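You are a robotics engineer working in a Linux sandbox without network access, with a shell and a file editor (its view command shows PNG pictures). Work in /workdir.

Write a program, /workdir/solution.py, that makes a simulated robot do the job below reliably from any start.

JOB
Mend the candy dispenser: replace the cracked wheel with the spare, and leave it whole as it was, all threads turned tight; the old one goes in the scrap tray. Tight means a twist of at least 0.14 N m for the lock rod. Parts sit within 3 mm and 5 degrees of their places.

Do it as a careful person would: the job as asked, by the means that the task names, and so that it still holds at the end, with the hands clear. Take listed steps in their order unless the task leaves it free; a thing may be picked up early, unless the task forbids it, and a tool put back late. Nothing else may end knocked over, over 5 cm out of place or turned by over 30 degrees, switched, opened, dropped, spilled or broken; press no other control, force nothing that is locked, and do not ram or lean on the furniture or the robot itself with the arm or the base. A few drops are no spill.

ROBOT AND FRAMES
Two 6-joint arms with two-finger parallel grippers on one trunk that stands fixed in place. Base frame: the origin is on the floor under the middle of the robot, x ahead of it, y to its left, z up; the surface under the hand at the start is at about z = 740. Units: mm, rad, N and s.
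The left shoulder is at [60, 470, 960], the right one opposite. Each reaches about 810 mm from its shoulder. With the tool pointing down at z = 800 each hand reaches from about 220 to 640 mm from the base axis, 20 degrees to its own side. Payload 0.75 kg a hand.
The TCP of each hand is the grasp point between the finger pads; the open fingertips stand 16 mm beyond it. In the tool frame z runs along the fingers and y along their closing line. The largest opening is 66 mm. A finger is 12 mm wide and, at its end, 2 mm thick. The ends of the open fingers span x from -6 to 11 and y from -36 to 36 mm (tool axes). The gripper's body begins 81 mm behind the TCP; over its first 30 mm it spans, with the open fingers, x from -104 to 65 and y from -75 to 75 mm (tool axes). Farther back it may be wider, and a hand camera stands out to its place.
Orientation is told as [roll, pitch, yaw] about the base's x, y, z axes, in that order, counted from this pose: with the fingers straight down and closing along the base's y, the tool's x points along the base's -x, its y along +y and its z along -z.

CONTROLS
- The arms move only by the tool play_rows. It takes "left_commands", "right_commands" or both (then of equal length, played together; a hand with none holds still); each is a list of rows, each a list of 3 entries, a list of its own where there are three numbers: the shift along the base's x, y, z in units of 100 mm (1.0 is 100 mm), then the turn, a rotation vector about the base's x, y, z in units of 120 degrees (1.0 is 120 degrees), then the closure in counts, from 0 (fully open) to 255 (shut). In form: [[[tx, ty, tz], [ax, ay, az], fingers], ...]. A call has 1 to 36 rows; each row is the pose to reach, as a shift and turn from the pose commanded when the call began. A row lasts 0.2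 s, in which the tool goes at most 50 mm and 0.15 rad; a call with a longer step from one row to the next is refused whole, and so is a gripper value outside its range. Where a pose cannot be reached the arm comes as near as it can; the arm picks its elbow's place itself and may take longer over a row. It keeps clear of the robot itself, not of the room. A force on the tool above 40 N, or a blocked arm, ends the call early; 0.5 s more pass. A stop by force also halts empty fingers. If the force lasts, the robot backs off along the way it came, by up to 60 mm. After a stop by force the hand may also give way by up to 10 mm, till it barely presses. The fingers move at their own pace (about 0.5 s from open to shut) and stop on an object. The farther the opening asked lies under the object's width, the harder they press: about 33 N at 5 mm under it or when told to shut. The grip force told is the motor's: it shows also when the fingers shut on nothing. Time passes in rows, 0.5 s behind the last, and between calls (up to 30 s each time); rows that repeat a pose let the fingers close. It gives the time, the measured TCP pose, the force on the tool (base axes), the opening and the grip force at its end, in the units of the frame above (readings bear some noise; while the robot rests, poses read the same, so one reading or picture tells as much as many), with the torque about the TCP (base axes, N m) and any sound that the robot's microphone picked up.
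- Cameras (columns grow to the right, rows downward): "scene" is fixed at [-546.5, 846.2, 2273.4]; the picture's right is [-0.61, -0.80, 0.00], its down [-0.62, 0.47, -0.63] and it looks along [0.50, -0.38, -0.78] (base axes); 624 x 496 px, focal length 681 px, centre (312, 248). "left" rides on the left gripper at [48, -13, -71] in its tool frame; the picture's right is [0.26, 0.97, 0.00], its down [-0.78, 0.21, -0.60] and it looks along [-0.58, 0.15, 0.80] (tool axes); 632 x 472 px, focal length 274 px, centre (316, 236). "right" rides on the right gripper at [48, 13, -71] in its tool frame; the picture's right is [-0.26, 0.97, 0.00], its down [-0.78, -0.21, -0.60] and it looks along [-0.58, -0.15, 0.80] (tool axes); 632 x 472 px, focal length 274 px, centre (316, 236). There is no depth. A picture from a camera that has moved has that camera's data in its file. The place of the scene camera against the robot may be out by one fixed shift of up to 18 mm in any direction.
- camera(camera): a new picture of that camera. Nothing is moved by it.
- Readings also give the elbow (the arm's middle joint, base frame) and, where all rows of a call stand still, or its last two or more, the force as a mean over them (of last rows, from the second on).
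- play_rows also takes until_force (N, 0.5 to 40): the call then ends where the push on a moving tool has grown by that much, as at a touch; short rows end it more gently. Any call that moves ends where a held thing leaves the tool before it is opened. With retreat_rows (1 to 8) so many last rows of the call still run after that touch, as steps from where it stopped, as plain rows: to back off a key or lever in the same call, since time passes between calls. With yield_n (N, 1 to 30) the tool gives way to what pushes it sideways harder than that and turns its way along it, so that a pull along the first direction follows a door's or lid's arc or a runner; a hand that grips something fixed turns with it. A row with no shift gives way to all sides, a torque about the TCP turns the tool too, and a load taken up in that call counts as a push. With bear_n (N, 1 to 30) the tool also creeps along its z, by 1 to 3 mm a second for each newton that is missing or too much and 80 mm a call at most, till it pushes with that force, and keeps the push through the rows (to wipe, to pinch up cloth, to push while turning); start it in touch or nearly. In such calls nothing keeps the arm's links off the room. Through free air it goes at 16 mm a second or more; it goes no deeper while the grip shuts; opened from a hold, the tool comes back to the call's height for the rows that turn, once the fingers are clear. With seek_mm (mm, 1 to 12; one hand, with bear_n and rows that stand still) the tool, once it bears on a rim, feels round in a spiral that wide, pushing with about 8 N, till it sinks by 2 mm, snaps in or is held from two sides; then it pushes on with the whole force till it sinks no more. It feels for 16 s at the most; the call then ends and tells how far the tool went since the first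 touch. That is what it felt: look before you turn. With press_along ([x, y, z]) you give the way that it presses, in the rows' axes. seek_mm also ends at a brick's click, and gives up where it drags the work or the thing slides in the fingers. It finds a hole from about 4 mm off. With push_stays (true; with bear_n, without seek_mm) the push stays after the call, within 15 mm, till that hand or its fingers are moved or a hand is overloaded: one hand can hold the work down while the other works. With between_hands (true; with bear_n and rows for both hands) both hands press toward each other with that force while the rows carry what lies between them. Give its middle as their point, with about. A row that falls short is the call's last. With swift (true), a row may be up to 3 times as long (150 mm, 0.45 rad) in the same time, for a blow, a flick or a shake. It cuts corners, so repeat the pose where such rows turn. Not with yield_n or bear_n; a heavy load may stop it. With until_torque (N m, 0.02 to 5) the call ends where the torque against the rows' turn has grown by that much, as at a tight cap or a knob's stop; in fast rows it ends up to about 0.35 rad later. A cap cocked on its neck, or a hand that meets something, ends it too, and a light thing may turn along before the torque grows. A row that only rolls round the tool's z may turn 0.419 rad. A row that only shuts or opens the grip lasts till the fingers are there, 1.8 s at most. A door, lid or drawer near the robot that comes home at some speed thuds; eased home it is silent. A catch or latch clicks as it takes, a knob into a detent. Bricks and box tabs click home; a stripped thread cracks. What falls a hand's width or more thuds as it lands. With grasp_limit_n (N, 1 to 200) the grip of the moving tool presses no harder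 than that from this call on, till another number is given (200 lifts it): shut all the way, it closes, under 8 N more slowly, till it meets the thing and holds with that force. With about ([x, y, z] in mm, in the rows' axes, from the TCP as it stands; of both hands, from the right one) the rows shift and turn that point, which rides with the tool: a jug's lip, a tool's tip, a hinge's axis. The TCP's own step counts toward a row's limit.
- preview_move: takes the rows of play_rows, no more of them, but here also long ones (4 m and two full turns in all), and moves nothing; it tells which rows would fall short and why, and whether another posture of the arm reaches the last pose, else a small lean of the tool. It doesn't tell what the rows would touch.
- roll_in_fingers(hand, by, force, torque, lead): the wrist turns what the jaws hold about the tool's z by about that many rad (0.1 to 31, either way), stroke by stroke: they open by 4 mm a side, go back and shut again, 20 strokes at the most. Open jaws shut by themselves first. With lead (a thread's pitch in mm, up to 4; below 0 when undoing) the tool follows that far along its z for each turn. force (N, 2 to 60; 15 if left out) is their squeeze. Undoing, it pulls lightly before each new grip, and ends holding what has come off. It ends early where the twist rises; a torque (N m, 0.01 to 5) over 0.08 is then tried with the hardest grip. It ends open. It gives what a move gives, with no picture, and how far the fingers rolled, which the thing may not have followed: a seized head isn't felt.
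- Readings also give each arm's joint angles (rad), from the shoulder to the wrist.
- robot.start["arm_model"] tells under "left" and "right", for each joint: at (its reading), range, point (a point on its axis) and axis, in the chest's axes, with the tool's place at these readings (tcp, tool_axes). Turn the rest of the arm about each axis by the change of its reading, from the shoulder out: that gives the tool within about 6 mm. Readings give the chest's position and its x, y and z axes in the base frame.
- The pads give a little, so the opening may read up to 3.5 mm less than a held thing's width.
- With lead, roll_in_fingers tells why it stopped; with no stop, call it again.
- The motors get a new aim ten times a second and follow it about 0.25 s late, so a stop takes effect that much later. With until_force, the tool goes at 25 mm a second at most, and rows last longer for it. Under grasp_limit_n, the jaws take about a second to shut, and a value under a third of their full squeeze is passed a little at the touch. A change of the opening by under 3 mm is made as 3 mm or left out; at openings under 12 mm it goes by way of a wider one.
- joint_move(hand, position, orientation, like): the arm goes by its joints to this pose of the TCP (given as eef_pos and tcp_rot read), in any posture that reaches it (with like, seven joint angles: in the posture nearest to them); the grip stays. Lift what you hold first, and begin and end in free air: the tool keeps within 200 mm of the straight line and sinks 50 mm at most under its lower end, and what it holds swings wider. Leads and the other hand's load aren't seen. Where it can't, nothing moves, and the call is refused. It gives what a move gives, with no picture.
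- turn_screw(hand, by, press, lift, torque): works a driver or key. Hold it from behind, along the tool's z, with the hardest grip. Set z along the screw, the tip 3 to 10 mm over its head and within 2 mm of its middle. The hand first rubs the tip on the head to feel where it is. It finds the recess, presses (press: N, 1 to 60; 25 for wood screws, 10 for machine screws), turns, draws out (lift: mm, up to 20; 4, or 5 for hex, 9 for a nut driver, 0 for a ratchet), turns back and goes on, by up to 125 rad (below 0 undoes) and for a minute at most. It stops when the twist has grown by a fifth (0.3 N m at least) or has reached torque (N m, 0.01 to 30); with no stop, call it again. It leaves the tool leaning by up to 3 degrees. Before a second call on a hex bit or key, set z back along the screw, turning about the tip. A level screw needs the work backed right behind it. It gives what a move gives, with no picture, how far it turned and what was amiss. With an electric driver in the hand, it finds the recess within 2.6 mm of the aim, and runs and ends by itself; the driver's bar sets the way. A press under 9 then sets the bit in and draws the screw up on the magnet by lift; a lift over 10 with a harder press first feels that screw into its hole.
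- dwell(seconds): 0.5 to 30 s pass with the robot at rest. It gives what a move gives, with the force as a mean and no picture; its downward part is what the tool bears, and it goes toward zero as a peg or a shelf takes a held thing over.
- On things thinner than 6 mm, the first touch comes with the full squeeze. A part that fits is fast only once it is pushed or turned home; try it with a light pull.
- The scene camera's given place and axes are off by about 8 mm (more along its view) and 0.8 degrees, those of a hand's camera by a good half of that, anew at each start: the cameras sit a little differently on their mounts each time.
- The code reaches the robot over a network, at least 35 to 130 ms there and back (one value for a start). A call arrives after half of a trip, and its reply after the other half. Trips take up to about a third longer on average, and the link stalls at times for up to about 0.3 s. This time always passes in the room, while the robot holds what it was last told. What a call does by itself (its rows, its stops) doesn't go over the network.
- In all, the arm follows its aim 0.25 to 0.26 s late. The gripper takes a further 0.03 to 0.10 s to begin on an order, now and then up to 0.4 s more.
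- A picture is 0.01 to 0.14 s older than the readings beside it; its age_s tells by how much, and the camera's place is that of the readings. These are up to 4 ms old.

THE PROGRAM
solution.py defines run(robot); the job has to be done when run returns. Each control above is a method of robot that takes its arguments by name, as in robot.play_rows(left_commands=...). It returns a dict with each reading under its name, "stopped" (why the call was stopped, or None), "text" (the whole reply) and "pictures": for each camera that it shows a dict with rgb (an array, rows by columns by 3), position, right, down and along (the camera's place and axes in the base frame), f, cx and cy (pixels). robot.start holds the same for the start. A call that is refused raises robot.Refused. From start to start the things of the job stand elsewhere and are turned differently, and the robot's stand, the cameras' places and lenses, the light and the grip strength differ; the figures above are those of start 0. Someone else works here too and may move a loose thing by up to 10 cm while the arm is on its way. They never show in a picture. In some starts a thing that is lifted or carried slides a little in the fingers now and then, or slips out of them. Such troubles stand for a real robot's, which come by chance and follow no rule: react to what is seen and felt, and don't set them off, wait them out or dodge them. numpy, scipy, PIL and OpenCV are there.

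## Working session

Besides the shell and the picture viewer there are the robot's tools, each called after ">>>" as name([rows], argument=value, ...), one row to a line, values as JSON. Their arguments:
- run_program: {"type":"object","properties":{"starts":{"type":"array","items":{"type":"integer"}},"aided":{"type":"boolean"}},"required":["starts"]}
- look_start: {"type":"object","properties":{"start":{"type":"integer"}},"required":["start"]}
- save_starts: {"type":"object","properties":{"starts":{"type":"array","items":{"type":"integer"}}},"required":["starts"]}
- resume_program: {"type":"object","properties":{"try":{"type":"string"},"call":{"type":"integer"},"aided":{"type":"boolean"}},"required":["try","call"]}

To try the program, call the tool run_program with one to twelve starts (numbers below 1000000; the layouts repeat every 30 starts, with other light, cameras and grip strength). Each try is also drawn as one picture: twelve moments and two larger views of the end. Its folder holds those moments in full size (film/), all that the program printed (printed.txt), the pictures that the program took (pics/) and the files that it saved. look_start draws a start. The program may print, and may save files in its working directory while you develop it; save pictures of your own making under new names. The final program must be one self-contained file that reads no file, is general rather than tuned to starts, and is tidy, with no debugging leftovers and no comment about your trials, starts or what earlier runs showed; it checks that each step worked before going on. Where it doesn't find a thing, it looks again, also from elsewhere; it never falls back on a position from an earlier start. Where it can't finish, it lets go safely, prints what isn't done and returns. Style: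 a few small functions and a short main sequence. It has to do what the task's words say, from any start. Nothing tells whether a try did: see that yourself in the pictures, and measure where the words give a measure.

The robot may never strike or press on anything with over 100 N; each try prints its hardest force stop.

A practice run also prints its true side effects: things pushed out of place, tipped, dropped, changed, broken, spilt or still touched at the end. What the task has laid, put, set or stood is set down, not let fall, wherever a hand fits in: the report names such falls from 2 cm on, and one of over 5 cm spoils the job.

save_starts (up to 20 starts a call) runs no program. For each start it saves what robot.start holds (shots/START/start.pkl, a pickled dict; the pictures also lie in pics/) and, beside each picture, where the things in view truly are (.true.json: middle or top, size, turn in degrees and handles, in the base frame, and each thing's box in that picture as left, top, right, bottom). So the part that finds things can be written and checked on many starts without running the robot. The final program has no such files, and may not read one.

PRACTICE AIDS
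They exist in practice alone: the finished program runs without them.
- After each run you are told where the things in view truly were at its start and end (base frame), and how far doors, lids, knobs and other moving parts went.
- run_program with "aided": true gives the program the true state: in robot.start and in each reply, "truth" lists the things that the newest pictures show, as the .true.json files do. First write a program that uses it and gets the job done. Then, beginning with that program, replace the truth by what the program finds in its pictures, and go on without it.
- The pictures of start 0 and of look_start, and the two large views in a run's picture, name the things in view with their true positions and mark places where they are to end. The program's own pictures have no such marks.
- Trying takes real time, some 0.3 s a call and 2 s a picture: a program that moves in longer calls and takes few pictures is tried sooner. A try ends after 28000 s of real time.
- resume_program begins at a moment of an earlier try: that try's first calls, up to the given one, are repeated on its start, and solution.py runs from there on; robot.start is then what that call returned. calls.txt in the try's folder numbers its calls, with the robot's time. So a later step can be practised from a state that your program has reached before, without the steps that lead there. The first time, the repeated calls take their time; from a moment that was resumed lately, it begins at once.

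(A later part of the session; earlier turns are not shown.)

```bash
cd /workdir; cat src/e_parts.py src/f_bench.py
```

```text
# ---------------------------------------------------------------- the things on the table

PADS = pose((3, 0, 11))         # the middle of the fingertips' pads in the tool frame
WELL_SEEN = .68                 # the share of its edges that a thing has to show to be found
FAIRLY_SEEN = .6                # the same where it is known to be
SLIPS = PADS @ np.array([pose((0, 0, slide), (x, y, 0)) for slide in range(0, 15, 3)
                         for x, y in product(np.linspace(-.3, .3, 21), repeat=2)]) @ inv(PADS)


@dataclass(eq=False)
class Part:
    name: str
    shapes: tuple               # how it looks on the table and, if otherwise, in the dispenser
    radius: float
    top: float                  # its height when it stands on the table
    seat: float = 0             # the height of its foot in the dispenser
    narrows: tuple = ()         # how far above its seat it may catch on its way there
    hold: tuple = (0, 0, 0)     # where the pads take it
    width: float = 0            # the opening that the fingers read there
    hang: float = 0             # how far the rod hangs under it when it is lifted
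    floor: float = 0            # how high its foot stands now
    sighting: tuple = None      # the arm that saw it last, its joints, and the pose from its tool
    first_seen: tuple = None    # the same from before it was taken out

    @property
    def shape(self):
        return self.shapes[-self.seated]

    @property
    def pose(self):
        return pose_of(self.sighting)

    @property
    def upright(self):
        """Its pose if it stands level at the height where it belongs."""
        return self.over(self.pose @ up(self.shape.middle))

    def over(self, where):
        return pose((*where[:2, 3], TABLE + self.floor)) @ spin(yaw_of(self.pose) if self.sighting else 0)

    @property
    def seated(self):
        return bool(self.floor == self.seat > 0)

    @property
    def hover(self):
        """From its grip, back to where the fingers are clear above it."""
        return up(self.hold[2] - self.top - 25)

    def grips(self, leans):
        turns = spin(np.radians(np.arange(0, 360, 22.5)))[:, None]     # a hub has sixteen flats
        return (turns @ pose(self.hold) @ pitch(-np.array(leans)) @ DOWN @ inv(PADS)).reshape(-1, 4, 4)

    def note(self, arm, where):
        self.sighting = arm, arm.joints, inv(arm.tool) @ where


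def pose_of(sighting):
    arm, joints, from_tool = sighting
    return arm.true_pose(joints) @ from_tool


def look_for(picture, part, near, span):
    """Search a picture for a thing that stands level; a full view also teaches the arm its errors."""
    shape, arm = part.shape, picture.arm
    for guess in candidates(picture, shape, near, span) if span else [near]:
        turns = list(best_turn(picture, shape, guess) @ spin(shape.twins)) + [guess] * bool(shape.period)
        leeway = (shape.gap, 1.5, .005) if arm.held else (shape.gap, 4, .03)
        share, found = best_fit(picture, shape, turns, *leeway)
        seen = inv(picture.camera) @ found
        if share > WELL_SEEN and picture.contrast(seen, shape.outline, shape.gap) > shape.contrast:
            part.note(arm, found)
            if not arm.held and picture.shows(picture.project(moved(seen, shape.outline["at"]))).mean() > .8:
                arm.learn(part.name, part.sighting[2] @ up(shape.middle), TABLE + part.floor + shape.middle)
            return True
    return False


def look_at_held(arm):
    """Measure how a part sits in the fingers; gives the picture with that part masked."""
    picture, part = arm.picture(), arm.held
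    expected, slipped = arm.tool @ part.sighting[2], arm.tool @ SLIPS @ part.sighting[2]
    share, found = fit(picture, part.shape, expected, 3, 3, .05)
    if share < WELL_SEEN:
        likely = slipped[picture.contrast(inv(picture.camera) @ slipped, part.shape.edges, 1.5).argmax()]
        share, found = max((share, found), fit(picture, part.shape, likely, 3, 3, .05), key=itemgetter(0))
    part.note(arm, found if share > FAIRLY_SEEN else expected)
    if part.shapes[0] is not GLOBE:
        picture.hide(moved(inv(picture.camera) @ part.pose, part.shape.outline["at"]))
    return picture


# ---------------------------------------------------------------- the bench

CELL, HIGH = 10, 1070
CELLS = np.stack(np.meshgrid(np.arange(0, 900, CELL), np.arange(-900, 900, CELL), TABLE,
                             indexing="ij"), -1)[:, :, 0]
LOOKOUTS = [(420, 440), (420, 200), (330, 0), (230, 160), (320, 320), (230, 470)]
UNDERSIDE = np.array([(x, y, -81) for x in (-104, -50, 10, 65) for y in (-75, -25, 25, 75)]
                     + [(x, y, z) for x, z in ((65, -56), (85, -76), (3, 17)) for y in (-30, 0, 30)])


def lookouts(arm, inward=0):
    """The poses from which a hand overlooks its half of the table; it rests at the last."""
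    side = np.sign(arm.shoulder[1])
    return [pose((x + inward / 4, (y - inward) * side, HIGH)) @ DOWN for x, y in LOOKOUTS]


def underside(arm):
    """Points in the tool frame on the lower side of a hand and of what it holds."""
    part = arm.held
    if not part:
        return UNDERSIDE
    foot = np.r_[ring(part.radius, 0, PLAIN, 12)["at"], [(0, 0, -part.hang)]]
    return np.r_[UNDERSIDE, moved(part.sighting[2], foot)]


class Bench:
    """The two arms, the things between them and the room that these leave."""

    def __init__(self, robot):
        self.arms = [Arm(robot, "left"), Arm(robot, "right")]
        wheel = dict(radius=39, top=22, seat=70, narrows=(54, 23), hold=(0, 0, 15), width=21.3)
        self.lid = Part("lid", [LID], radius=55, top=100, seat=172, narrows=(6,),
                        hold=(0, 0, 23), width=36.7, hang=54, floor=172)
        self.globe = Part("globe", [GLOBE, SEATED_GLOBE], radius=63, top=84, seat=94, narrows=(10,),
                          hold=(0, 50.3, 78.5), width=3.2, floor=94)
        self.disc = Part("brush disc", [disc_shape(GREY), disc_shape(BRIGHT)], radius=46, top=18,
                         seat=94, narrows=(30,), hold=(0, 0, 11), width=21.3, floor=94)
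        self.cracked = Part("cracked wheel", [wheel_shape(BROWN), wheel_shape(BRIGHT)], **wheel, floor=70)
        self.spare = Part("spare wheel", [wheel_shape(WHITE)], **wheel)
        self.base = Part("dispenser", [BASE], radius=75, top=124)
        self.tray = Part("scrap tray", [TRAY], radius=90, top=26)
        self.parts = [self.lid, self.globe, self.disc, self.cracked, self.spare, self.base, self.tray]
        self.others = np.zeros(CELLS.shape[:2])     # how high other things may stand on each cell
        self.busy = None                            # the arm that is away from its rest
        self.worker = None                          # the arm that works on the dispenser
        self.surveys = 0
        self.mishaps = 0                            # in this step; each makes the next choices freer
        for arm in self.arms:
            arm.jump(lookouts(arm)[-1])

    def nearest_arm(self, part, away_from):
        """The arm that is handiest for a thing; in doubt, the one farther from another thing."""
        return min(self.arms, key=lambda arm: arm.distance(part.pose) - .3 * arm.distance(away_from.pose))

    @property
    def marker(self):
        """The plainest part that the dispenser shows from above."""
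        return next((part for part in (self.lid, self.disc) if part.seated), self.base)

    def standing(self):
        """Each thing that is known to stand somewhere, with each cell's distance from its side."""
        for part in self.parts:
            where = self.base if part.seated else part
            if where.sighting and all(part is not arm.held for arm in self.arms):
                yield part, norm((CELLS - where.pose[:3, 3])[..., :2], axis=-1) - part.radius

    def survey(self, sought):
        """Look the table over from above: find things, and map what stands in the way."""
        pictures, found = [], set()
        for arm in self.arms[::-1]:
            for lookout in lookouts(arm, self.surveys % 3 * 40):
                pictures.append(self.view(arm, lookout))
                found |= {part for part in sought if self.look(pictures[-1], part, lookout, 400)}
        self.surveys += 1
        self.others = np.full(CELLS.shape[:2], 275.0)
        for picture in pictures:
            table = bare_table(picture, CELLS[22:60, 55:150])
            for height in range(0, 275, 25):
                seen = sample(table, picture.project(moved(inv(picture.camera) @ up(height), CELLS)))
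                self.others[(seen > .5) & (self.others > height)] = height
        self.others = ndimage.median_filter(self.others, 3)
        for _, distance in self.standing():
            self.others[distance < 25] = 0
        self.others[CELLS[..., 0] < 160] = 100      # the robot's own plate
        return found

    def heights(self, without=None):
        heights = self.others
        for part, distance in self.standing():
            if part is not without:
                top = part.floor + part.top - part.hang * part.seated
                heights = np.maximum(heights, top * (distance < 0))
        return heights

    def overlap(self, tools, points, without=None):
        """How deep, in all, points that ride on the tool dip into what stands on the table."""
        heights, at = ndimage.maximum_filter(self.heights(without), 3), moved(tools, points)
        cells = np.clip(np.rint((at - CELLS[0, 0])[..., :2] / CELL), 0, np.subtract(heights.shape, 1)).astype(int)
        top = heights[cells[..., 0], cells[..., 1]]
        return (np.clip(TABLE + top + 12 - at[..., 2], 0, 30) * (top > 0)).sum(-1)

    def effort(self, arm, tools, part):
        """How awkward it is for an arm to hold a part at each of these tool poses."""
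        effort, within = np.full(tools.shape[:-2], np.inf), arm.reaches(tools) & arm.clears_trunk(tools)
        _, _, elbow, roll, _, twist = arm.joints_for(tools[within]).T
        effort[within] = (twist ** 2 + 4 * roll ** 2 + 25 * np.abs(elbow - elbow.clip(.8, 2.1))
                          + 20 * (1 + tools[within][:, 2, 2]) + self.overlap(tools[within], UNDERSIDE, part) / 5)
        return effort + np.random.default_rng(self.mishaps).random(effort.shape) * self.mishaps ** 2 / 2

    def rest(self):
        if self.busy:
            self.travel(self.busy, lookouts(self.busy)[-1])
        self.busy = None

    def travel(self, arm, goal):
        """Take a hand to a pose in free air: up, across as low as is safe, and down."""
        if self.busy is not arm:
            self.rest()
        self.busy, start, points = arm, arm.tool, underside(arm)
        if norm((goal - start)[:3] * (100, 100, 100, 1)) < 8:
            return
        for height in np.r_[max(start[2, 3], goal[2, 3]):HIGH:10, HIGH]:
            first, last = (up(height - end[2, 3]) @ end for end in (start, goal))
            across = arm.swing(first, last)
            if arm.clears_trunk(across).all() and not self.overlap(across, points).any():
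                break
        arm.follow(straight(start, first, 20) * bool(height > start[2, 3] + 1) + list(across)
                   + straight(last, goal, 20) * bool(height > goal[2, 3] + 1))
        if arm.adrift:
            arm.jump(goal)

    def view(self, arm, tool):
        """A picture from a pose of the empty hand, with its fingers out of the way."""
        self.travel(arm, tool)
        if arm.closure:
            arm.jaws(OPEN)
        return arm.picture()

    def look(self, picture, part, near=None, span=130):
        """Find a thing in a picture; a part in the dispenser is sought where that stands."""
        if not part.seated and part is not self.base:
            return look_for(picture, part, part.upright if near is None else part.over(near), span)
        marker = self.marker
        if not look_for(picture, marker, marker.over(self.base.upright if near is None else near), span):
            return False
        self.base.note(picture.arm, marker.upright @ up(-marker.floor))
        if part in (marker, self.base):
            return True
        guesses = [best_turn(picture, part.shape, part.over(self.base.upright))]
        if part.sighting:
            guesses.append(part.over(self.base.upright))
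        share, found = best_fit(picture, part.shape, guesses, .7, 1, .005, (5, 3, 2, 2))
        if share < FAIRLY_SEEN:
            askew = best_fit(picture, part.shape, guesses, 3, 4, .05)
            share, found = askew if askew[0] > WELL_SEEN else (share, found)
        part.note(picture.arm, found)
        return share > FAIRLY_SEEN or not span

    def view_of(self, arm, part):
        """The pose from which a hand's camera has a good view of a thing."""
        x, y, _ = (self.base if part.seated else part).pose[:3, 3]
        over = arm.facing((x, y, TABLE + min(part.floor + part.top / 2 + 120, 290)))
        views = up(np.arange(0, 101, 10)) @ over @ pose((-25, 0, 0)) @ DOWN
        return views[self.overlap(views, UNDERSIDE).argmin()]

    def locate(self, arm, part):
        """Bring an empty hand over a thing and find it, if need be by looking everywhere."""
        for _ in range(3):
            if self.look(self.view(arm, self.view_of(arm, part)), part):
                if apart(arm.tool, arm.drawn_in(self.view_of(arm, part))) < 30:
                    return
            elif not (self.look(self.view(arm, arm.tool @ pose((0, 20, -25))), part)
                      or self.survey([part])):
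                break
        raise Trouble(f"the {part.name} is not to be seen")

    def glance(self, arm, part):
        """Look past a held part, from high up on one side, at whether a thing has been moved."""
        sighting, over = part.sighting, arm.facing((*part.pose[:2, 3], TABLE + 300))
        aside = .72 * (370 - part.shape.middle)
        views = arm.drawn_in(over @ pose([(-25, aside, 0), (-25, -aside, 0)]) @ DOWN)
        costs = apart(views, arm.tool) + 100 * self.overlap(views, underside(arm))
        for view in views[costs.argsort()]:
            self.travel(arm, view)
            if self.look(look_at_held(arm), part) or self.overlap(views, underside(arm)).any():
                break
        if apart(part.pose, over) > 20:
            raise Trouble(f"the {part.name} is no longer where it was")
        part.sighting = sighting

    def free_spots(self, part):
        """Places on the table with room for a part, and how cramped each one is."""
        room = ndimage.distance_transform_edt(self.heights(part) == 0)[::2, ::2] * CELL - part.radius
        return pose(CELLS[::2, ::2])[room > 20], np.maximum(70 - room[room > 20], 0) / 10
```

```bash
cd /workdir; cat src/g_steps.py
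```

```text
# ---------------------------------------------------------------- handling the parts

LEANS = (0, .3, .6)
TRAY_FLOOR = 4


def plan(bench, arm, part, places, costs=0):
    """The grip and the place that take an arm least effort, or None if it reaches none."""
    upright = part.seated or places[0, 2, 3] > TABLE + 20
    grips = part.grips(LEANS[:1] if upright else LEANS)
    taking = bench.effort(arm, part.pose @ grips, part)
    handy = np.argsort(taking)[:24]
    total = bench.effort(arm, places[:, None] @ grips[handy], part) + taking[handy] + np.c_[costs]
    place, grip = np.unravel_index(total.argmin(), total.shape)
    return (grips[handy[grip]], places[place]) if np.isfinite(total.min()) else None


def table_places(part, spots, costs):
    """The best and nearest of some spots for a part, each with several turns, and their costs."""
    if not len(spots):
        raise Trouble(f"there is no room for the {part.name}")
    costs = costs + apart(spots, part.pose) / 100
    best = np.argsort(costs)[:150]
    turns = spin(yaw_of(part.pose) + np.radians(np.arange(-120, 121, 30)))
    return (spots[best, None] @ turns).reshape(-1, 4, 4), np.repeat(costs[best], len(turns))


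def parking_places(bench, arm, part):
    """Where an arm may leave a part, out of the other arm's way."""
    other, = set(bench.arms) - {arm}
    spots, costs = bench.free_spots(part)
    return table_places(part, spots, costs + np.maximum(800 - other.distance(spots), 0) / 20)


def handover_places(bench, arm, part, taker):
    """Where an arm may leave a part so that its taker gets it with more ease than now."""
    spots, costs = bench.free_spots(part)
    limit = 720 if part.seated else np.clip(taker.distance(part.pose) - 30, 450, 720)
    useful = (arm.distance(spots) < 720) & (taker.distance(spots) < limit)
    farther = np.array([taker.facing(spot[:3, 3]) @ pose((30, 0, 0)) for spot in spots[useful]])
    grips = part.grips(LEANS[:1] if taker is bench.worker else LEANS)
    effort = bench.effort(taker, farther.reshape(-1, 1, 4, 4) @ grips, part).min(1)
    return table_places(part, spots[useful], costs[useful] + effort)


def pick(bench, arm, part, grip):
    """Grip a part after a last close look."""
    if not bench.look(bench.view(arm, part.pose @ grip @ part.hover), part, span=0):
        raise Trouble(f"the {part.name} is no longer where it was")
    if part.seated and not part.first_seen:
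        part.first_seen = part.sighting
    arm.jaws(part.width + 20)
    descend(arm, part.pose @ grip, 1.5)
    where = part.pose
    arm.jaws(0)
    if abs(arm.width - part.width) > 2.5:
        release(arm, part)
        raise Trouble(f"the fingers missed the {part.name}")
    part.note(arm, where)
    arm.held = part
    if part is bench.lid:
        lift_lid(arm, part)
    part.floor = 0


def lift_lid(arm, lid):
    """Lift the lid by stages: it may be held by the rod, or slip and leave only that in the fingers."""
    start = arm.tool
    for height in (16, 37, 58, 79):
        arm.move(up(height) @ start, stride=8, touching=True)
        if (arm.tool - start)[2, 3] < 8:
            arm.move(start, touching=True)
            release(arm, lid)
            raise Trouble("the rod still holds the lid")


def descend(arm, goal, within):
    """Come down to a pose, anew from a little above while the soft joints miss it."""
    if (arm.tool - goal)[2, 3] > 50:
        arm.move(goal @ up(-35), stride=20)
    for leniency in (1, 1, 1.2, 1.4, 1.7, 2, 2.5, np.inf):
        arm.move(goal, stride=8)
        if norm((arm.tool - goal)[:3, 3] * (1, 1, .4)) < within * leniency:
            return
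        arm.move(goal @ up(-15))


def shortfall(arm, goal):
    """Take the hand straight down, and tell how far above the goal something stops it."""
    arm.move(goal, stride=6, touching=True)
    return (arm.tool - goal)[2, 3]


def touch_down(arm, place):
    """Lower the held part to a place, and on till something is felt to bear it."""
    goal = place @ inv(arm.held.sighting[2])
    if not any(shortfall(arm, up(-depth) @ goal) > 2.5 for depth in (4, 7, 10, 13)):
        raise Trouble(f"nothing bears the {arm.held.name}")


def release(arm, part):
    part.note(arm, arm.tool @ part.sighting[2] if arm.held else part.pose)
    arm.held = None
    arm.jaws(part.width + 20)
    arm.move(arm.tool @ part.hover)


def set_down(bench, arm, place):
    part = arm.held
    bench.travel(arm, up(30) @ place @ inv(part.sighting[2]))
    look_at_held(arm)
    if shortfall(arm, up(10) @ place @ inv(part.sighting[2])) > 8:
        raise Trouble(f"something is in the way of the {part.name}")
    touch_down(arm, place)
    part.floor = round(place[2, 3] - TABLE)
    release(arm, part)


def set_aside(bench, part, arm=None, taker=None):
    arm = arm or bench.worker
    bench.locate(arm, part)
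    places = handover_places(bench, arm, part, taker) if taker else parking_places(bench, arm, part)
    way = plan(bench, arm, part, *places)
    if not way:
        raise Trouble(f"the {part.name} is out of reach")
    pick(bench, arm, part, way[0])
    set_down(bench, arm, way[1])


def fetch(bench, arm, part, places):
    """Take up a part so that it can go to one of some places; it is first brought nearer if need be."""
    if not plan(bench, arm, part, places):
        grips = part.pose @ part.grips(LEANS)
        giver = min(bench.arms, key=lambda giver: bench.effort(giver, grips, part).min())
        set_aside(bench, part, giver, taker=arm)
    bench.locate(arm, part)
    way = plan(bench, arm, part, places)
    if not way:
        raise Trouble(f"the {part.name} is out of reach")
    pick(bench, arm, part, way[0])
    return way[1]


def scrap(bench, part):
    tray = bench.tray
    arm = bench.nearest_arm(tray, bench.base)
    if part.seated and arm is not bench.worker:
        set_aside(bench, part, taker=arm)
    bench.locate(arm, tray)
    turns = spin(np.radians(np.arange(0, 360, 15)))
    place = fetch(bench, arm, part, tray.upright @ up(TRAY_FLOOR) @ turns)
    set_down(bench, arm, pose(tray.upright[:3, 3]) @ up(TRAY_FLOOR) @ spin(yaw_of(place)))
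    bench.locate(arm, tray)
    bench.locate(arm, part)
    if apart(part.pose, tray.pose) > 30:
        raise Trouble(f"the {part.name} does not lie in the {tray.name}")


def seat_of(bench, part):
    """Where a part belongs in the dispenser, turned as little as may be from how it lies."""
    turn = yaw_of(pose_of(part.first_seen)) - yaw_of(part.pose)
    period = part.shape.period or 2 * pi
    return (pose(bench.base.upright[:3, 3]) @ up(part.seat)
            @ spin(yaw_of(part.pose) + (turn + period / 2) % period - period / 2))


def line_up(bench, arm, place):
    """Bring the held part over the dispenser, and see where the two are from each other."""
    part, marker = arm.held, bench.marker
    if part is bench.lid:
        bench.glance(arm, bench.base)
    over = pose(bench.base.upright[:3, 3]) @ up(part.seat + part.narrows[0] + 18) @ spin(yaw_of(place))
    aside = pose((0, 30 * np.sign(arm.mount[1, 3]) * bool(part.shape.period), 0))
    bench.travel(arm, over @ inv(part.sighting[2]) @ aside)
    picture = look_at_held(arm)
    if part is not bench.lid:
        share, found = fit(picture, marker.shape, marker.over(bench.base.upright), 3, 1.5, .005)
        if share < .55:
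            raise Trouble("the dispenser is no longer where it was")
        bench.base.note(arm, marker.over(found @ up(marker.shape.middle)) @ up(-marker.floor))


def enter(arm, seat, height):
    """Feel that the held part gets past a height above its seat, trying a little to each side if not."""
    part = arm.held
    depth = min(height, 9)
    for shift in [(0, 0), *around(1.2, 0, 180, 90, 270), *around(2.4, 30, 210, 90, 270, 150, 330)]:
        mouth = pose((*shift, height)) @ seat
        arm.move(up(18) @ mouth @ inv(part.sighting[2]))
        look_at_held(arm)
        goal = mouth @ inv(part.sighting[2])
        descend(arm, up(4) @ goal, 1)
        if shortfall(arm, up(-depth) @ goal) < depth / 2:
            return
    raise Trouble(f"the {part.name} does not go in")


def put_back(bench, part):
    arm = bench.worker
    bench.locate(arm, part if part.seated else bench.base)
    if part.seated and sits_home(bench, part):
        return
    on_post = part.seated and part.shape.period
    turns = spin(np.arange(0, 6.2, part.shape.period or 2 * pi)[:1 if on_post else None])
    place = fetch(bench, arm, part, seat_of(bench, part) @ turns)
    if not on_post:
        line_up(bench, arm, place)
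        for height in part.narrows:
            enter(arm, seat_of(bench, part), height)
    part.floor = part.seat
    if part.shape.period:
        shortfall(arm, up(5) @ seat_of(bench, part) @ inv(part.sighting[2]))
        look_at_held(arm)
    touch_down(arm, seat_of(bench, part))
    release(arm, part)
    bench.locate(arm, part)
    if not sits_home(bench, part):
        raise Trouble(f"the {part.name} does not sit right")


def sits_home(bench, part):
    """Whether a part lies down on its seat, turned as it was; the lid's rod must rest on the post."""
    off = inv(seat_of(bench, part)) @ part.pose
    return (abs(off[2, 3]) < 2.2 and tilt_of(off) < radians(2)
            and (not part.shape.period or abs(yaw_of(off)) < radians(2.5))
            and (part is not bench.lid or 4 < knob_rise(bench)[0] < 8))


def recover(bench, trouble):
    """After a mishap, get the hand empty and clear, and find out where its part has got to."""
    arm = bench.busy or bench.arms[0]
    part = arm.held
    if not part:
        arm.jaws(min(arm.width + 20, OPEN))
        arm.move(arm.tool @ up(-40))
    elif "left the tool" in str(trouble) or arm.emptied:
        part.floor = 0
        release(arm, part)
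    else:
        part.floor = 0
        arm.move(up(20) @ arm.tool)
        part.note(arm, arm.tool @ part.sighting[2])
        places, costs = table_places(part, *bench.free_spots(part))
        costs += bench.effort(arm, places @ inv(part.sighting[2]), part)
        set_down(bench, arm, places[costs.argmin()])
    if part and apart(part.pose, bench.base.pose) < 15:
        part.floor = part.seat
        if not bench.look(bench.view(arm, bench.view_of(arm, part)), part):
            part.floor = 0


def persist(bench, step, *parts):
    """Do a step, anew after each mishap; gives the last mishap if it never works out."""
    trouble = None
    for mishaps in range(6):
        bench.mishaps = mishaps
        try:
            if trouble:
                recover(bench, trouble)
            return step(bench, *parts)
        except (Trouble, bench.arms[0].robot.Refused) as mishap:
            trouble = mishap
    return trouble


# ---------------------------------------------------------------- the lock rod

STROKE = 1.5 * pi               # what the wrist turns the knob by in one grip
LEAD = 1 / (2 * pi)             # how far the rod sinks for each rad
KNOB_WIDTH = 30.5
FREE_RISE = 5.8                 # how far the knob stands above the lid when the rod is undone
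TIGHT = .42                     # N m, with the wrist's own friction; the dispenser turns along at .7
BEARING = .03                   # the shoulder's lead that keeps the dispenser pressed to the table


def knob_rise(bench):
    """Look at the knob from close by: how far it stands above the lid, and its pose."""
    arm = bench.worker
    bench.locate(arm, bench.lid)
    picture = bench.view(arm, arm.facing(bench.lid.upright[:3, 3]) @ up(85) @ DOWN)
    bench.look(picture, bench.lid, span=0)
    top = bench.lid.pose @ up(27.45)
    guesses = [top @ up(rise) @ spin(turn) for rise in (.5, 3, 6) for turn in (0, pi / 8)]
    share, knob = best_fit(picture, KNOB, guesses, 1.5, 3, .02)
    if share < WELL_SEEN:
        raise Trouble("the knob is not to be seen")
    rise = (knob - top)[2, 3]
    return rise * (rise > .9), knob


def reach_for(arm, knob, rise):
    """Set the open fingers beside two flats of the knob, clear of the lid; gives the hand's height."""
    flats = (yaw_of(knob) - yaw_of(arm.tool)) % (pi / 4) - pi / 8
    goal = pose(knob[:3, 3]) @ up(23.5 - rise) @ spin(yaw_of(arm.tool) + pi + flats) @ DOWN
    descend(arm, up(rise / 2) @ goal, 1.3)
    free_knob(arm)
    return goal[2, 3]


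def grip_knob(arm, height, angle):
    """Wind the wrist back by whole flats, to make room for a turn, and grip the knob."""
    arm.twist(round((-angle / 2 - arm.joints[5]) / (pi / 4)) * pi / 4)
    if not -3 < arm.tool[2, 3] - height < 6 or tilt_of(arm.tool @ DOWN) > .015:
        goal = pose((*arm.tool[:2, 3], height)) @ spin(yaw_of(arm.tool) + pi) @ DOWN
        arm.move(up(15) @ goal)
        descend(arm, goal, 1.3)
    arm.jaws(0)
    if abs(arm.width - KNOB_WIDTH) > 3:
        raise Trouble("the fingers missed the knob")
    arm.relax(BEARING * (angle > 0))


def free_knob(arm):
    arm.jaws(KNOB_WIDTH + 18)


def undoing_stroke(arm, height, rise):
    """Turn the knob back: gently while it is tight, and only after a trial near the thread's end."""
    grip_knob(arm, height, -STROKE)
    trial = .07 if rise else .6
    arm.twist(-trial, stride=.04)
    if rise > FREE_RISE - 1.5 and arm.torque < -.3:
        arm.twist(trial)
    else:
        arm.twist(trial - STROKE, sink=-STROKE * LEAD)
    free_knob(arm)


def running_stroke(arm, height):
    """Turn the knob on briskly; tells whether it ran freely."""
    grip_knob(arm, height, STROKE)
    stopped = arm.twist(STROKE, sink=STROKE * LEAD, until_torque=.3)
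    free_knob(arm)
    return not stopped


def feeling_stroke(arm, height):
    """Turn the knob on by steps, small ones where it goes hard; tells whether it got tight."""
    grip_knob(arm, height, STROKE)
    step, hard_steps = .03, 0
    for _ in range(60):
        step = min(1.4 * step, .16) if arm.torque < .17 else .04
        arm.twist(step, sink=step * LEAD)
        hard_steps = hard_steps + 1 if arm.torque > .21 else 0
        tight = arm.torque >= TIGHT or hard_steps >= 8
        if tight or arm.joints[5] > STROKE / 2:
            break
    free_knob(arm)
    return tight


def take_off_lid(bench):
    """Undo the rod till it stands loose in the lid, and set the two aside."""
    arm = bench.worker
    if bench.lid.seated:
        rise, knob = knob_rise(bench)
        height = reach_for(arm, knob, rise)
        for done in range(max(round((FREE_RISE - rise) / (STROKE * LEAD)), 1)):
            undoing_stroke(arm, height, rise + done * STROKE * LEAD)
        arm.move(up(35) @ arm.tool)
    set_aside(bench, bench.lid)


def tighten_rod(bench):
    """Screw the rod in till two grips find it tight; if it does not take, the lid is put on anew."""
    arm = bench.worker
    if not bench.lid.seated:
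        put_back(bench, bench.lid)
    rise, knob = knob_rise(bench)
    height = reach_for(arm, knob, rise)
    for _ in range(min(int((rise - .6) / (STROKE * LEAD)), 7)):
        if not running_stroke(arm, height):
            break
    tight = any(feeling_stroke(arm, height) and feeling_stroke(arm, height) for _ in range(5))
    arm.move(up(35) @ arm.tool)
    rise, _ = knob_rise(bench)
    if rise > FREE_RISE - 1.2:
        take_off_lid(bench)
    if rise or not tight:
        raise Trouble("the rod does not get tight")


# ---------------------------------------------------------------- the job

def find_things(bench):
    sought = [part for part in (bench.lid, bench.spare, bench.tray) if not part.sighting]
    for part in set(sought) - bench.survey(sought):
        raise Trouble(f"the {part.name} is not to be seen")
    bench.worker = bench.nearest_arm(bench.base, bench.tray)


def put_in_spare(bench):
    bench.spare.first_seen = bench.cracked.first_seen
    put_back(bench, bench.spare)


def clear_hands(bench):
    if bench.busy and bench.busy.closure == 255:
        raise Trouble("a hand is still shut")
    bench.rest()


def run(robot):
    bench = Bench(robot)
    steps = [("find the things", find_things),
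             ("take off the lid", take_off_lid),
             ("take off the globe", set_aside, bench.globe),
             ("take out the brush disc", set_aside, bench.disc),
             ("scrap the cracked wheel", scrap, bench.cracked),
             ("put in the spare wheel", put_in_spare),
             ("put back the brush disc", put_back, bench.disc),
             ("put back the globe", put_back, bench.globe),
             ("put back the lid", put_back, bench.lid),
             ("tighten the lock rod", tighten_rod)]
    for done, (_, *step) in enumerate(steps):
        trouble = persist(bench, *step)
        if trouble:
            print(f"Stopped, as {trouble}. Not done:", ", ".join(name for name, *_ in steps[done:]))
            break
    persist(bench, clear_hands)
```

```bash
cd /workdir; cat src/b_vision.py src/c_shapes.py; cat dev/wrap.py; cat dev/lg.sh dev/sum.sh
```

```text
# ---------------------------------------------------------------- seeing

EDGE = np.dtype([("at", float, 3), ("along", float, 3), ("tint", float, 3),
                 ("side", float), ("rounding", float)])
NEAR, FAR = 1, -1

# How the colour on the inner side of an edge tends to differ from that on its outer side.
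PLAIN, BRIGHT, WHITE, GREY, GLASS = np.array([[0, 0, 0], [0, 1, 0], [0, 0, 1], [1, -2, 1], [-2, 0, 0]])
RED, BROWN, YELLOW, BLUE = np.array([[1, -1, 0], [.7, -1.4, 0], [1, 0, -1], [-1, 0, 1]])


def ring(radius, height, tint, count, side=0, middle=(0, 0), rounding=0):
    """Points on a level circle; with a side, only its near or far half shows as an edge."""
    angle = np.arange(count) * 2 * pi / count
    edges = np.zeros(count, EDGE)
    edges["at"] = radius * np.c_[np.cos(angle), np.sin(angle), 0 * angle] + (*middle, height)
    edges["along"] = np.c_[-np.sin(angle), np.cos(angle), 0 * angle]
    edges["tint"], edges["side"], edges["rounding"] = tint, side, rounding
    return edges


def line(start, end, tint, count, side=0):
    span = np.subtract(end, start)
    edges = np.zeros(count, EDGE)
    edges["at"] = start + np.outer(np.linspace(.12, .88, count), span)
    edges["along"], edges["tint"], edges["side"] = span / norm(span), tint, side
    return edges


def polygon(corners, height, tint, count, side=0):
    corners = [(*corner, height) for corner in corners]
    return np.concatenate([line(start, end, tint, count, side)
                           for start, end in zip(corners, corners[1:] + corners[:1])])


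def around(radius, *degrees):
    return [(radius * np.cos(angle), radius * np.sin(angle)) for angle in np.radians(degrees)]


def outward(edges):
    return np.cross(edges["along"], (0, 0, 1))


def sample(image, pixels):
    rows = np.clip(pixels, -9, 9999).reshape(-1, pixels.shape[-2], 2).astype(np.float32)
    values = np.concatenate([cv2.remap(image, rows[first:first + 30000], None, cv2.INTER_LINEAR)
                             for first in range(0, len(rows), 30000)])
    return values.reshape(pixels.shape[:-1] + image.shape[2:])


class Picture:
    """A picture, with a mask of where it is clear of the fingers and of what they hold."""

    def __init__(self, data, arm=None):
        self.rgb = cv2.GaussianBlur(np.float32(data["rgb"]), (0, 0), .8)
        self.focal, self.centre = data["f"], np.array([data["cx"], data["cy"]]) - .5
        axes = np.transpose([data["right"], data["down"], data["along"]])
        self.given = pose(data["position"], turn_of(axes))
        self.clear = np.zeros(self.rgb.shape[:2], np.float32)
        self.clear[4:-4, 4:-4] = 1
        self.arm, self.joints = arm, arm.joints if arm else None

    @property
    def camera(self):
        return self.arm.true_pose(self.joints) @ self.arm.mount if self.arm else self.given

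    def project(self, points):
        return points[..., :2] / np.maximum(points[..., 2:], 1) * self.focal + self.centre

    def shows(self, pixels):
        return sample(self.clear, pixels) > .5

    def hide(self, points):
        hull = cv2.convexHull(self.project(points).clip(-5000, 5000).astype(np.int32))
        cv2.fillConvexPoly(self.clear, hull, 0)
        cv2.polylines(self.clear, [hull], True, 0, 7)

    def contrast(self, seen, edges, gap):
        """From -1 to 1 for each pose: whether the colours differ across the edges as they should."""
        inner, outer = (self.project(moved(seen, edges["at"] + shift * outward(edges)))
                        for shift in (-gap, gap))
        change = ((sample(self.rgb, inner) - sample(self.rgb, outer)) * edges["tint"]).sum(-1)
        shown = self.shows(inner) & self.shows(outer)
        return (np.tanh(change / 25) * shown).sum(-1) / np.maximum(shown.sum(-1), .6 * len(edges))

    def edges_near(self, pixels, normals, tint, reach):
        """How far along each normal the likeliest edge lies, and how much it counts."""
        steps = np.arange(-reach - .5, reach + .6, .5)
        probes = pixels[:, None] + steps[:, None] * normals[:, None]
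        change = (sample(self.rgb, probes + .8 * normals[:, None])
                  - sample(self.rgb, probes - .8 * normals[:, None]))
        any_change = norm(change, axis=-1) * np.where(tint.any(1), .15, .6)[:, None]
        strength = np.maximum((change * tint[:, None]).sum(-1), any_change)
        before, here, after = strength[:, :-2], strength[:, 1:-1], strength[:, 2:]
        score = here * (here >= before) * (here > after) * np.exp(-.5 * (steps[1:-1] / reach) ** 2)
        best = np.arange(len(pixels)), score.argmax(1)
        fraction = (before - after)[best] / np.minimum((before - 2 * here + after)[best], -1e-6)
        return (steps[1:-1][best[1]] + .25 * np.clip(fraction, -1, 1),
                np.minimum(here[best] / 15, 1) * (score[best] > 3))


@dataclass
class Shape:
    """A thing's edges about the middle of its foot; the outline is what it is searched by."""
    outline: np.ndarray
    details: tuple = ()
    solids: tuple = ()          # upright cylinders (radius, foot, top) that hide edges
    period: float = 0           # the turn after which it looks the same; 0 if it is round
    twins: tuple = (0,)         # the turns by which it is easily mistaken
    gap: float = 4              # how far in and out of the outline the search compares colours
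    contrast: float = .55       # what it has to find there at the least

    @property
    def edges(self):
        return np.concatenate([self.outline, *self.details])

    @property
    def middle(self):
        return self.outline["at"][:, 2].mean()

    def nudge(self, change):
        """A shift and a turn about the outline's middle, as a pose."""
        return pose(change[..., :3] + (0, 0, self.middle), change[..., 3:]) @ up(-self.middle)

    def in_sight(self, eye):
        """The edges that show from a point; on a rounded wall, where the view grazes it."""
        edges = self.edges
        out, rounding = outward(edges), edges["rounding"][:, None]
        core = edges["at"] - rounding * out
        across, above = ((eye - core) * out).sum(1, keepdims=True), (eye - core)[:, 2:]
        graze = np.arctan2(above, across) - np.arccos(
            np.minimum(rounding / np.hypot(across, above), 1))
        edges["at"] = core + rounding * (np.cos(graze) * out + np.sin(graze) * (0, 0, 1))
        keep = (edges["side"] * across[:, 0] >= 0) & (np.abs(graze * rounding)[:, 0] < 20)
        at, ray = edges["at"], eye - edges["at"]
        for radius, foot, top in self.solids:
            enter, leave = np.sort([(foot - at[:, 2]) / ray[:, 2], (top - at[:, 2]) / ray[:, 2]], 0)
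            nearest = -(at * ray)[:, :2].sum(1) / ((ray * ray)[:, :2].sum(1) + 1e-9)
            passes = at + np.clip(nearest, np.maximum(enter, 0), leave)[:, None] * ray
            keep &= (leave < .003) | (norm(passes[:, :2], axis=1) > radius + 1)
        return edges[keep]


def fit_from(picture, shape, guess, spread, change, reaches):
    """Draw a shape onto the picture's edges; gives the share of them that it meets, and its pose."""
    start = inv(picture.camera) @ guess
    for reach in reaches:
        seen = start @ shape.nudge(change)
        edges = shape.in_sight(inv(seen)[:3, 3])
        edges = edges[picture.shows(picture.project(moved(seen, edges["at"])))]
        if len(edges) < .2 * len(shape.edges):
            return 0.0, guess
        pixels = picture.project(moved(seen, edges["at"]))
        tangents = picture.project(moved(seen, edges["at"] + .05 * edges["along"])) - pixels
        normals = tangents[:, ::-1] * (1, -1) / (norm(tangents, axis=1)[:, None] + 1e-12)
        offsets, weights = picture.edges_near(pixels, normals, edges["tint"], reach)
        shifted = picture.project(moved(start @ shape.nudge(change + 1e-4 * np.eye(6)), edges["at"]))
        slopes = ((shifted - pixels) * normals).sum(-1) / 1e-4
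        step = np.zeros(6)
        for _ in range(5):
            trusted = slopes * weights / ((reach / 2) ** 2 + 4 * (offsets - step @ slopes) ** 2)
            step = np.linalg.solve(trusted @ slopes.T + np.diag(spread ** -2),
                                   trusted @ offsets - change / spread ** 2)
        change += step
    share = np.mean((np.abs(offsets - step @ slopes) < 1) & (weights > 0))
    return share, guess @ shape.nudge(change)


def fit(picture, shape, guess, shift, lift, tilt, reaches=(10, 7, 5, 3, 2, 2)):
    """The best of several fits that start round a guess, which may be off by about so much."""
    spread = np.array([shift, shift, lift, tilt, tilt, .2 if shape.period else 1e-4])
    best = 0.0, guess
    for change in np.r_[np.zeros((1, 6)), np.random.default_rng(0).normal(0, .6, (15, 6))] * spread:
        best = max(best, fit_from(picture, shape, guess, spread, change, reaches), key=itemgetter(0))
        if best[0] > .88:
            break
    return best


def best_fit(picture, shape, guesses, *leeway):
    return max((fit(picture, shape, guess, *leeway) for guess in guesses), key=itemgetter(0))


def candidates(picture, shape, near, span):
    """The likeliest poses of a shape within a span of a pose, at the same height."""
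    steps = np.arange(-span, span + 1, 5)
    grid = pose(np.stack(np.meshgrid(steps, steps, 0), -1)[:, :, 0]) @ near
    seen, score = inv(picture.camera) @ grid, np.zeros(grid.shape[:2])
    in_view = picture.shows(picture.project(moved(seen, shape.outline["at"][::24]))).any(-1)
    if in_view.any():
        score[in_view] = picture.contrast(seen[in_view], shape.outline[::5], shape.gap)
    score = ndimage.gaussian_filter(score, shape.gap / 6)
    peaks = (score == ndimage.maximum_filter(score, 7)) & (score > .15)
    return grid[peaks][np.argsort(-score[peaks])[:3]]


def best_turn(picture, shape, guess):
    turned = guess @ spin(np.linspace(-.5, .5, 61) * shape.period)
    return turned[picture.contrast(inv(picture.camera) @ turned, shape.edges, shape.gap / 2).argmax()]


def bare_table(picture, points):
    """Where a picture has the hue that most of these points on the table show."""
    rgb = cv2.blur(picture.rgb, (5, 5)) + 1
    hue = np.log(rgb[..., ::2] / rgb[..., 1:2])
    pixels = picture.project(moved(inv(picture.camera), points))
    usual = np.median(sample(hue, pixels)[picture.shows(pixels)], 0)
    return picture.clear * (rgb[..., 1] > 60) * (norm((hue - usual) / (.06, .08), axis=-1) < 1)


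def finger_edges(width):
    corners = np.array([[[15.6, 16.9, -18.3], [8.2, 2.1, 17.3]], [[7.1, 0, 17.1], [-2.1, 0, 17.1]],
                        [[-.2, -.4, 20.6], [-22.6, 5.7, -42.6]]]) + (0, width / 2, 0)
    return np.concatenate([line(*(ends * (1, side, 1))[::side], -BRIGHT, count)
                           for side in (1, -1) for ends, count in zip(corners, (25, 10, 25))])


def finger_hulls(width):
    hull = np.array([[-2, 0, 17.5], [8.5, 0, 17.5], [8.5, 2.5, 17.5], [19, 25, -36], [20, 5, -36],
                     [24.5, 28, -44], [27, 29, -55], [24, 7, -66], [-28, 25, -66], [-28, 7.5, -60]])
    return [(hull + (0, width / 2, 0)) * (1, side, 1) for side in (1, -1)]


# ---------------------------------------------------------------- the parts' shapes

def wheel_shape(tint):
    pockets = [ring(9.1, height, -tint, 30, side, middle)
               for middle in around(25.5, 0, 120, 240) for height, side in ((7, NEAR), (0, FAR))]
    return Shape(np.r_[ring(39, 0, tint, 72, NEAR), ring(39, 7, tint, 72, FAR)],
                 (ring(12, 22, PLAIN, 40), ring(3.45, 22, -BRIGHT, 20), *pockets),
                 ((12, 7, 22),), period=2 * pi / 3, twins=(0, pi / 3), contrast=.25)


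def disc_shape(tint):
    block = [(-14.6, -39.7), (14.6, -39.7), (14.6, -29.9), (-14.6, -29.9)]
    holes = [ring(12.2, 3, -tint, 30, middle=middle) for middle in around(28, 34.4, 145.6)]
    return Shape(ring(46, 3, tint, 96),
                 (ring(12, 18, PLAIN, 40), polygon(block, 7.6, BLUE, 8, FAR),
                  polygon(block, 3, BLUE, 8, NEAR), *holes),
                 ((12, 3, 18),), 2 * pi, contrast=.4)


OCTAGON = around(16.7, *range(0, 360, 45))
OBLONG = [(-70, -60), (70, -60), (70, 60), (-70, 60)]

KNOB = Shape(np.r_[polygon(OCTAGON, 0, -RED, 6, NEAR), polygon(OCTAGON, 15, -RED, 6, FAR)],
             period=pi / 4)
LID = Shape(np.r_[ring(55, 6, RED, 96, NEAR), ring(55, 8.2, RED, 96, FAR)],
            (ring(19, 28, PLAIN, 40, NEAR), ring(19, 14, PLAIN, 40, NEAR)))
GLASS_RIM = np.r_[ring(63.2, 41.4, GLASS, 96, NEAR, rounding=52), ring(51.7, 84, GLASS, 96, FAR)]
GLASS_INSIDE = ring(60.2, 41.4, GLASS, 96, NEAR, rounding=52), ring(47.8, 84, -GLASS, 96, NEAR)
GLOBE = Shape(np.r_[GLASS_RIM, ring(48.3, 0, -GLASS, 96)],
              (*GLASS_INSIDE, ring(51.3, 0, -GLASS, 48, FAR)), contrast=.15)
SEATED_GLOBE = Shape(GLASS_RIM, GLASS_INSIDE)
BASE = Shape(ring(52.7, 101.3, RED, 96), (ring(57.7, 103.4, PLAIN, 36), ring(41, 92, -RED, 72)))
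TRAY = Shape(np.r_[polygon(OBLONG, 0, YELLOW, 16, NEAR), polygon(OBLONG, 26, YELLOW, 16, FAR)],
             period=pi, twins=(0, pi / 2), gap=22, contrast=.75)




# ==== DEBUG WRAPPER (development only) ====
import pickle as _pk, time as _tm, traceback as _tb, functools as _ft, sys as _sys
np.set_printoptions(precision=1, suppress=True, linewidth=200)
_S = dict(n=0, clock=0, depth=0, pic=-1, truth={}, quiet=0)
_L = open('log.txt', 'w')
def _say(*a): print(f"{_S['n']:3d} {_S['clock']:6.1f}", ' ' * _S['depth'], *a, file=_L, flush=True)
def _f(W): return f'{W[:3,3]}{np.degrees(W[:2,2])}y{np.degrees(yaw_of(W if W[2,2]>0 else W@DOWN)):.1f}'
def _r(x):
    if isinstance(x, np.ndarray): return _f(x) if x.shape == (4, 4) else f'<{len(x)}>' if x.size > 8 else str(x)
    if isinstance(x, (tuple, list, set)): return '(' + ' '.join(_r(v) for v in x) + ')' if len(x) < 5 else f'<{len(x)}>'
    if isinstance(x, float): return f'{x:.2f}'
    if isinstance(x, Shape): return next((k for k, v in globals().items() if v is x), ('DISC_' if x.period > 6 else 'WHEEL_') + next(k for k in 'RED BROWN WHITE GREY BRIGHT GLASS YELLOW PLAIN'.split() if (globals()[k] == x.outline['tint'][0]).all() or k == 'PLAIN'))
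    if isinstance(x, (Bench, Picture)): return ''
    return getattr(x, 'name', getattr(x, '__name__', str(x)))
class _Robot:
    def __init__(s, r): s.r = r; s.start = r.start; s.Refused = r.Refused
    def __getattr__(s, k):
        if k.startswith('__'): raise AttributeError(k)
        def call(**kw):
            rep = getattr(s.r, k)(**kw); _S['n'] += 1; _S['clock'] = rep.get('clock', _S['clock']); _S['rep'] = rep
            if rep.get('stopped'): _say('STOPPED', rep['stopped'])
            for key in rep:
                if 'sound' in key or 'hear' in key: _say('SOUND', rep[key])
            for t in rep.get('truth', []) or []:
                if 'centre' in t:
                    v = np.r_[t['centre'], t['yaw'], t['tilt']]; o = _S['truth'].get(t['name'])
                    if o is None or np.abs(o - v).max() > .5: _say('TRUE', t['name'], v)
                    _S['truth'][t['name']] = v
            return rep
        return call
def _trace(owner, name, after=None, head=True):
    g = globals() if owner is None else None
    fn = g.get(name) if g else getattr(owner, name, None)
    if fn is None: return
    @_ft.wraps(fn)
    def w(*a, **k):
        if head: _say(name, *[_r(x) for x in a], k or ''); _S['depth'] += 1
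        try: out = fn(*a, **k)
        except Trouble as e:
            if not hasattr(e, 'said'): e.said = 1; _say('TROUBLE', e)
            raise
        finally: _S['depth'] -= head
        if after: after(out, *a, **k)
        elif out is not None: _say(name, '->', _r(out))
        return out
    if g: g[name] = w
    else: setattr(owner, name, w)
def _pic(p, arm):
    _S['pic'] += 1; p.n = _S['pic']
    cv2.imwrite(f'p{p.n:03d}.png', p.raw[..., ::-1])
    _pk.dump(dict(camera=p.camera, tool=arm.tool, mount=arm.mount, width=arm.width, f=p.focal, c=p.centre, arm=arm.name, joints=arm.joints, error=arm.error, truth=dict(_S['truth'])), open(f'p{p.n:03d}.pk', 'wb'))
    _say(f'PIC {p.n}', arm.name, _f(arm.tool), 'err', np.degrees(arm.error[1:6]), f'{arm.error[6]:.1f}')
def _fit(out, p, sh, g, *a, **k):
    _pk.dump((getattr(p, 'n', -1), _r(sh), inv(p.camera) @ g, inv(p.camera) @ out[1], out[0], a), open('fits.pk', 'ab'))
    if out[0] > .45 or a[0] < 4: _say(' fit', _r(sh), _r(out), 'd', (out[1] - g)[:3, 3], 'c%.2f' % p.contrast(inv(p.camera) @ out[1], sh.outline, sh.gap))
_trace(Picture, '__init__', lambda o, p, d, *a: setattr(p, 'raw', d['rgb']), False)
_trace(Arm, 'picture', _pic, False)
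_trace(None, 'fit', _fit, False)
_trace(Arm, 'follow', lambda o, a, path, touching=False: _say('go', len(path), _f(a.tool), 'miss', (a.tool - path[-1])[:3, 3], 'F%.0f' % norm(_S['rep'][a.name + '_ft_force'])), False)
_trace(Arm, 'jaws', lambda o, a, w, **k: _say('jaws', w, a.width, _f(a.tool), 'F%.0f' % norm(_S['rep'][a.name + '_ft_force'])), False)
_trace(Arm, 'twist', lambda o, a, ang, *b, **k: _say(f'twist {ang:.2f} at {a.joints[5]:.3f} mz {a.torque} w {a.width}', _f(a.tool)), False)
for _n in 'survey locate glance'.split(): _trace(Bench, _n)
for _n in 'plan pick set_down set_aside fetch scrap put_back knob_rise take_off_lid tighten_rod recover line_up enter sits_home snug turn_over stand_up'.split(): _trace(None, _n)
_run = run
def run(robot):
    t = _tm.process_time()
    try: _run(_Robot(robot))
    except Exception: _say(_tb.format_exc()); print(_tb.format_exc().splitlines()[-1])
    _say('END cpu', _tm.process_time() - t)
_survey = Bench.survey
def _limited(self, sought):
    if self.surveys >= 3: raise RuntimeError('too many surveys (dev limit)')
    return _survey(self, sought)
Bench.survey = _limited
#!/bin/bash
# lg.sh run from to [exclude-regex]
awk -v a=$2 -v b=$3 '$1+0>=a && $1+0<=b' /workdir/runs/$1/log.txt | grep -Ev "${4:-^$}" | sed 's/candy dispenser //; s/  */ /g; s/\[ /[/g' | cut -c1-150
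#!/bin/bash
for r in /workdir/runs/$1_start*; do echo "== $(basename $r) $(date -r $r/p000.png +%H:%M)-$(date -r $r/log.txt +%H:%M) $(tail -1 $r/log.txt)"; grep -E " recover |STOPPED.*force|SOUND" $r/log.txt | sed 's/  */ /g; s/recover //; s/stopped in row//' | cut -c1-70 | head -${2:-12} | tr '\n' ';'; echo; done
```

```bash
cd /workdir; grep -n -i "globe" runs/041_start24/log.txt | cut -c1-220 | head -70
```

```text
4:  1    1.8  TRUE candy dispenser globe [ 389.  154.  876. -110.    0.]
110: 34   94.8   TRUE candy dispenser globe [ 389.  155.  876. -110.    0.]
193: 92  210.2     TRUE candy dispenser globe [ 388.  154.  876. -110.    0.]
223:102  233.7  set_aside  globe 
224:102  233.7   locate  left globe 
230:105  240.0     fit SEATED_GLOBE (0.76 [402.  154.5 833.7][-0.1 -0. ]y-0.0) d [-0.9  0.1 -0.3] c0.54
231:105  240.0   plan  left globe <1350> <1350> 
233:105  240.0   pick  left globe [37.7 33.4 89.5][ 0. -0.]y-45.0 
238:107  243.6     fit SEATED_GLOBE (0.72 [402.7 155.  834. ][ 0. -0.]y0.0) d [-0.6  0.4  0. ] c0.38
239:107  243.6     fit SEATED_GLOBE (0.72 [402.7 155.  834. ][ 0. -0.]y0.0) d [-0.6  0.4  0. ] c0.38
242:110  249.2    TRUE candy dispenser globe [ 391.  153.  876. -107.    0.]
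245:111  256.3    TRUE candy dispenser globe [328. 459. 811. -77.   0.]
248:112  256.3     fit GLOBE (0.68 [342.7 460.  770.3][0.1 0.1]y29.7) d [ 2.5  0.4 -0.2] c0.42
249:112  256.3     fit GLOBE (0.38 [347.7 461.2 761.7][-6.6 -0.1]y29.7) d [-0.8 -1.2  2.8] c0.18
250:113  259.4    TRUE candy dispenser globe [325. 459. 790. -77.   0.]
252:114  261.4    TRUE candy dispenser globe [327. 459. 782. -77.   0.]
505:225  500.9  put_back  globe 
511:227  504.4   fetch  left globe <1> 
512:227  504.4    plan  left globe <1> 
514:227  504.4    locate  left globe 
517:229  510.2      fit GLOBE (0.68 [341.6 459.5 740.2][-0.2  0. ]y29.9) d [ 2.6 -1.3  0.2] c0.48
520:231  513.9      fit GLOBE (0.68 [341.1 459.2 740.5][-0.2  0. ]y29.9) d [ 2.1 -1.6  0.5] c0.52
521:231  513.9     survey  (globe) 
529:238  530.6       fit GLOBE (0.45 [424.  175.3 740.6][2.  1.8]y29.9) d [4.  0.3 0.6] c0.18
539:247  548.0       fit GLOBE (0.75 [338.9 459.2 740. ][ 0.1 -0.4]y29.9) d [-1.1 -0.8  0. ] c0.55
542:249  551.9       fit GLOBE (0.64 [338.9 460.2 742. ][-0.4 -0.7]y29.9) d [-6.1 10.2  2. ] c0.10
549:255  564.6       fit GLOBE (0.60 [339.4 461.5 738.7][-0.4 -0.9]y29.9) d [-0.6  1.5 -1.3] c0.41
552:257  568.5       fit GLOBE (0.60 [342.6 461.1 735.5][-1.6 -0.6]y29.9) d [ 2.6  1.1 -4.5] c0.50
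553:257  568.5     survey -> (globe)
556:259  574.3      fit GLOBE (0.67 [341.5 459.1 740.3][-0.2  0.1]y29.9) d [-2.4  0.2  0.3] c0.51
559:261  577.8      fit GLOBE (0.68 [341.2 459.3 740.6][-0.4 -0. ]y29.9) d [2.2 0.4 0.6] c0.52
562:263  580.9      fit GLOBE (0.68 [340.9 459.3 740. ][-0.2  0. ]y30.0) d [ 0.7 -0.1 -0. ] c0.49
565:265  584.6      fit GLOBE (0.67 [340.7 459.4 740.3][-0.3 -0.1]y30.0) d [ 0.5 -0.   0.3] c0.52
566:265  584.6     survey  (globe) 
583:281  618.8       fit GLOBE (0.74 [337.7 460.6 739.3][ 0.2 -0.5]y30.0) d [-2.3 -4.4 -0.7] c0.50
586:283  622.6       fit GLOBE (0.54 [332.6 470.4 739. ][1.  5.7]y29.8) d [-2.4 -4.6 -1. ] c0.32
593:289  634.7       fit GLOBE (0.72 [338.3 462.3 739.7][-0.4 -0.9]y30.0) d [ 3.3  7.3 -0.3] c0.32
596:291  638.3       fit GLOBE (0.57 [341.5 461.9 734.9][-1.4 -0.8]y29.6) d [ 1.5  1.9 -5.1] c0.50
597:291  638.3       fit GLOBE (0.52 [394.3 154.9 743.2][ 2.2 -2. ]y29.6) d [ 4.3 -0.1  3.2] c-0.06
598:291  638.3     survey -> (globe)
599:291  638.3     TROUBLE the globe is not to be seen
600:291  638.3  recover  the globe is not to be seen 
603:293  643.3  put_back  globe 
609:295  649.5   fetch  left globe <1> 
610:295  649.5    plan  left globe <1> 
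612:295  649.5    locate  left globe 
615:297  655.1      fit GLOBE (0.68 [340.7 459.4 739.8][-0.3 -0.1]y29.6) d [ 1.1 -2.2 -0.2] c0.50
618:299  658.6      fit GLOBE (0.70 [340.4 459.3 740. ][-0.3  0.1]y29.6) d [ 0.8  2.6 -0. ] c0.52
621:301  661.9      fit GLOBE (0.67 [340.5 459.3 739.6][-0.2 -0. ]y29.6) d [ 0.3  0.  -0.4] c0.50
624:303  665.4      fit GLOBE (0.68 [340.2 459.2 740. ][-0.3 -0. ]y29.6) d [-0.  -0.1 -0. ] c0.52
```

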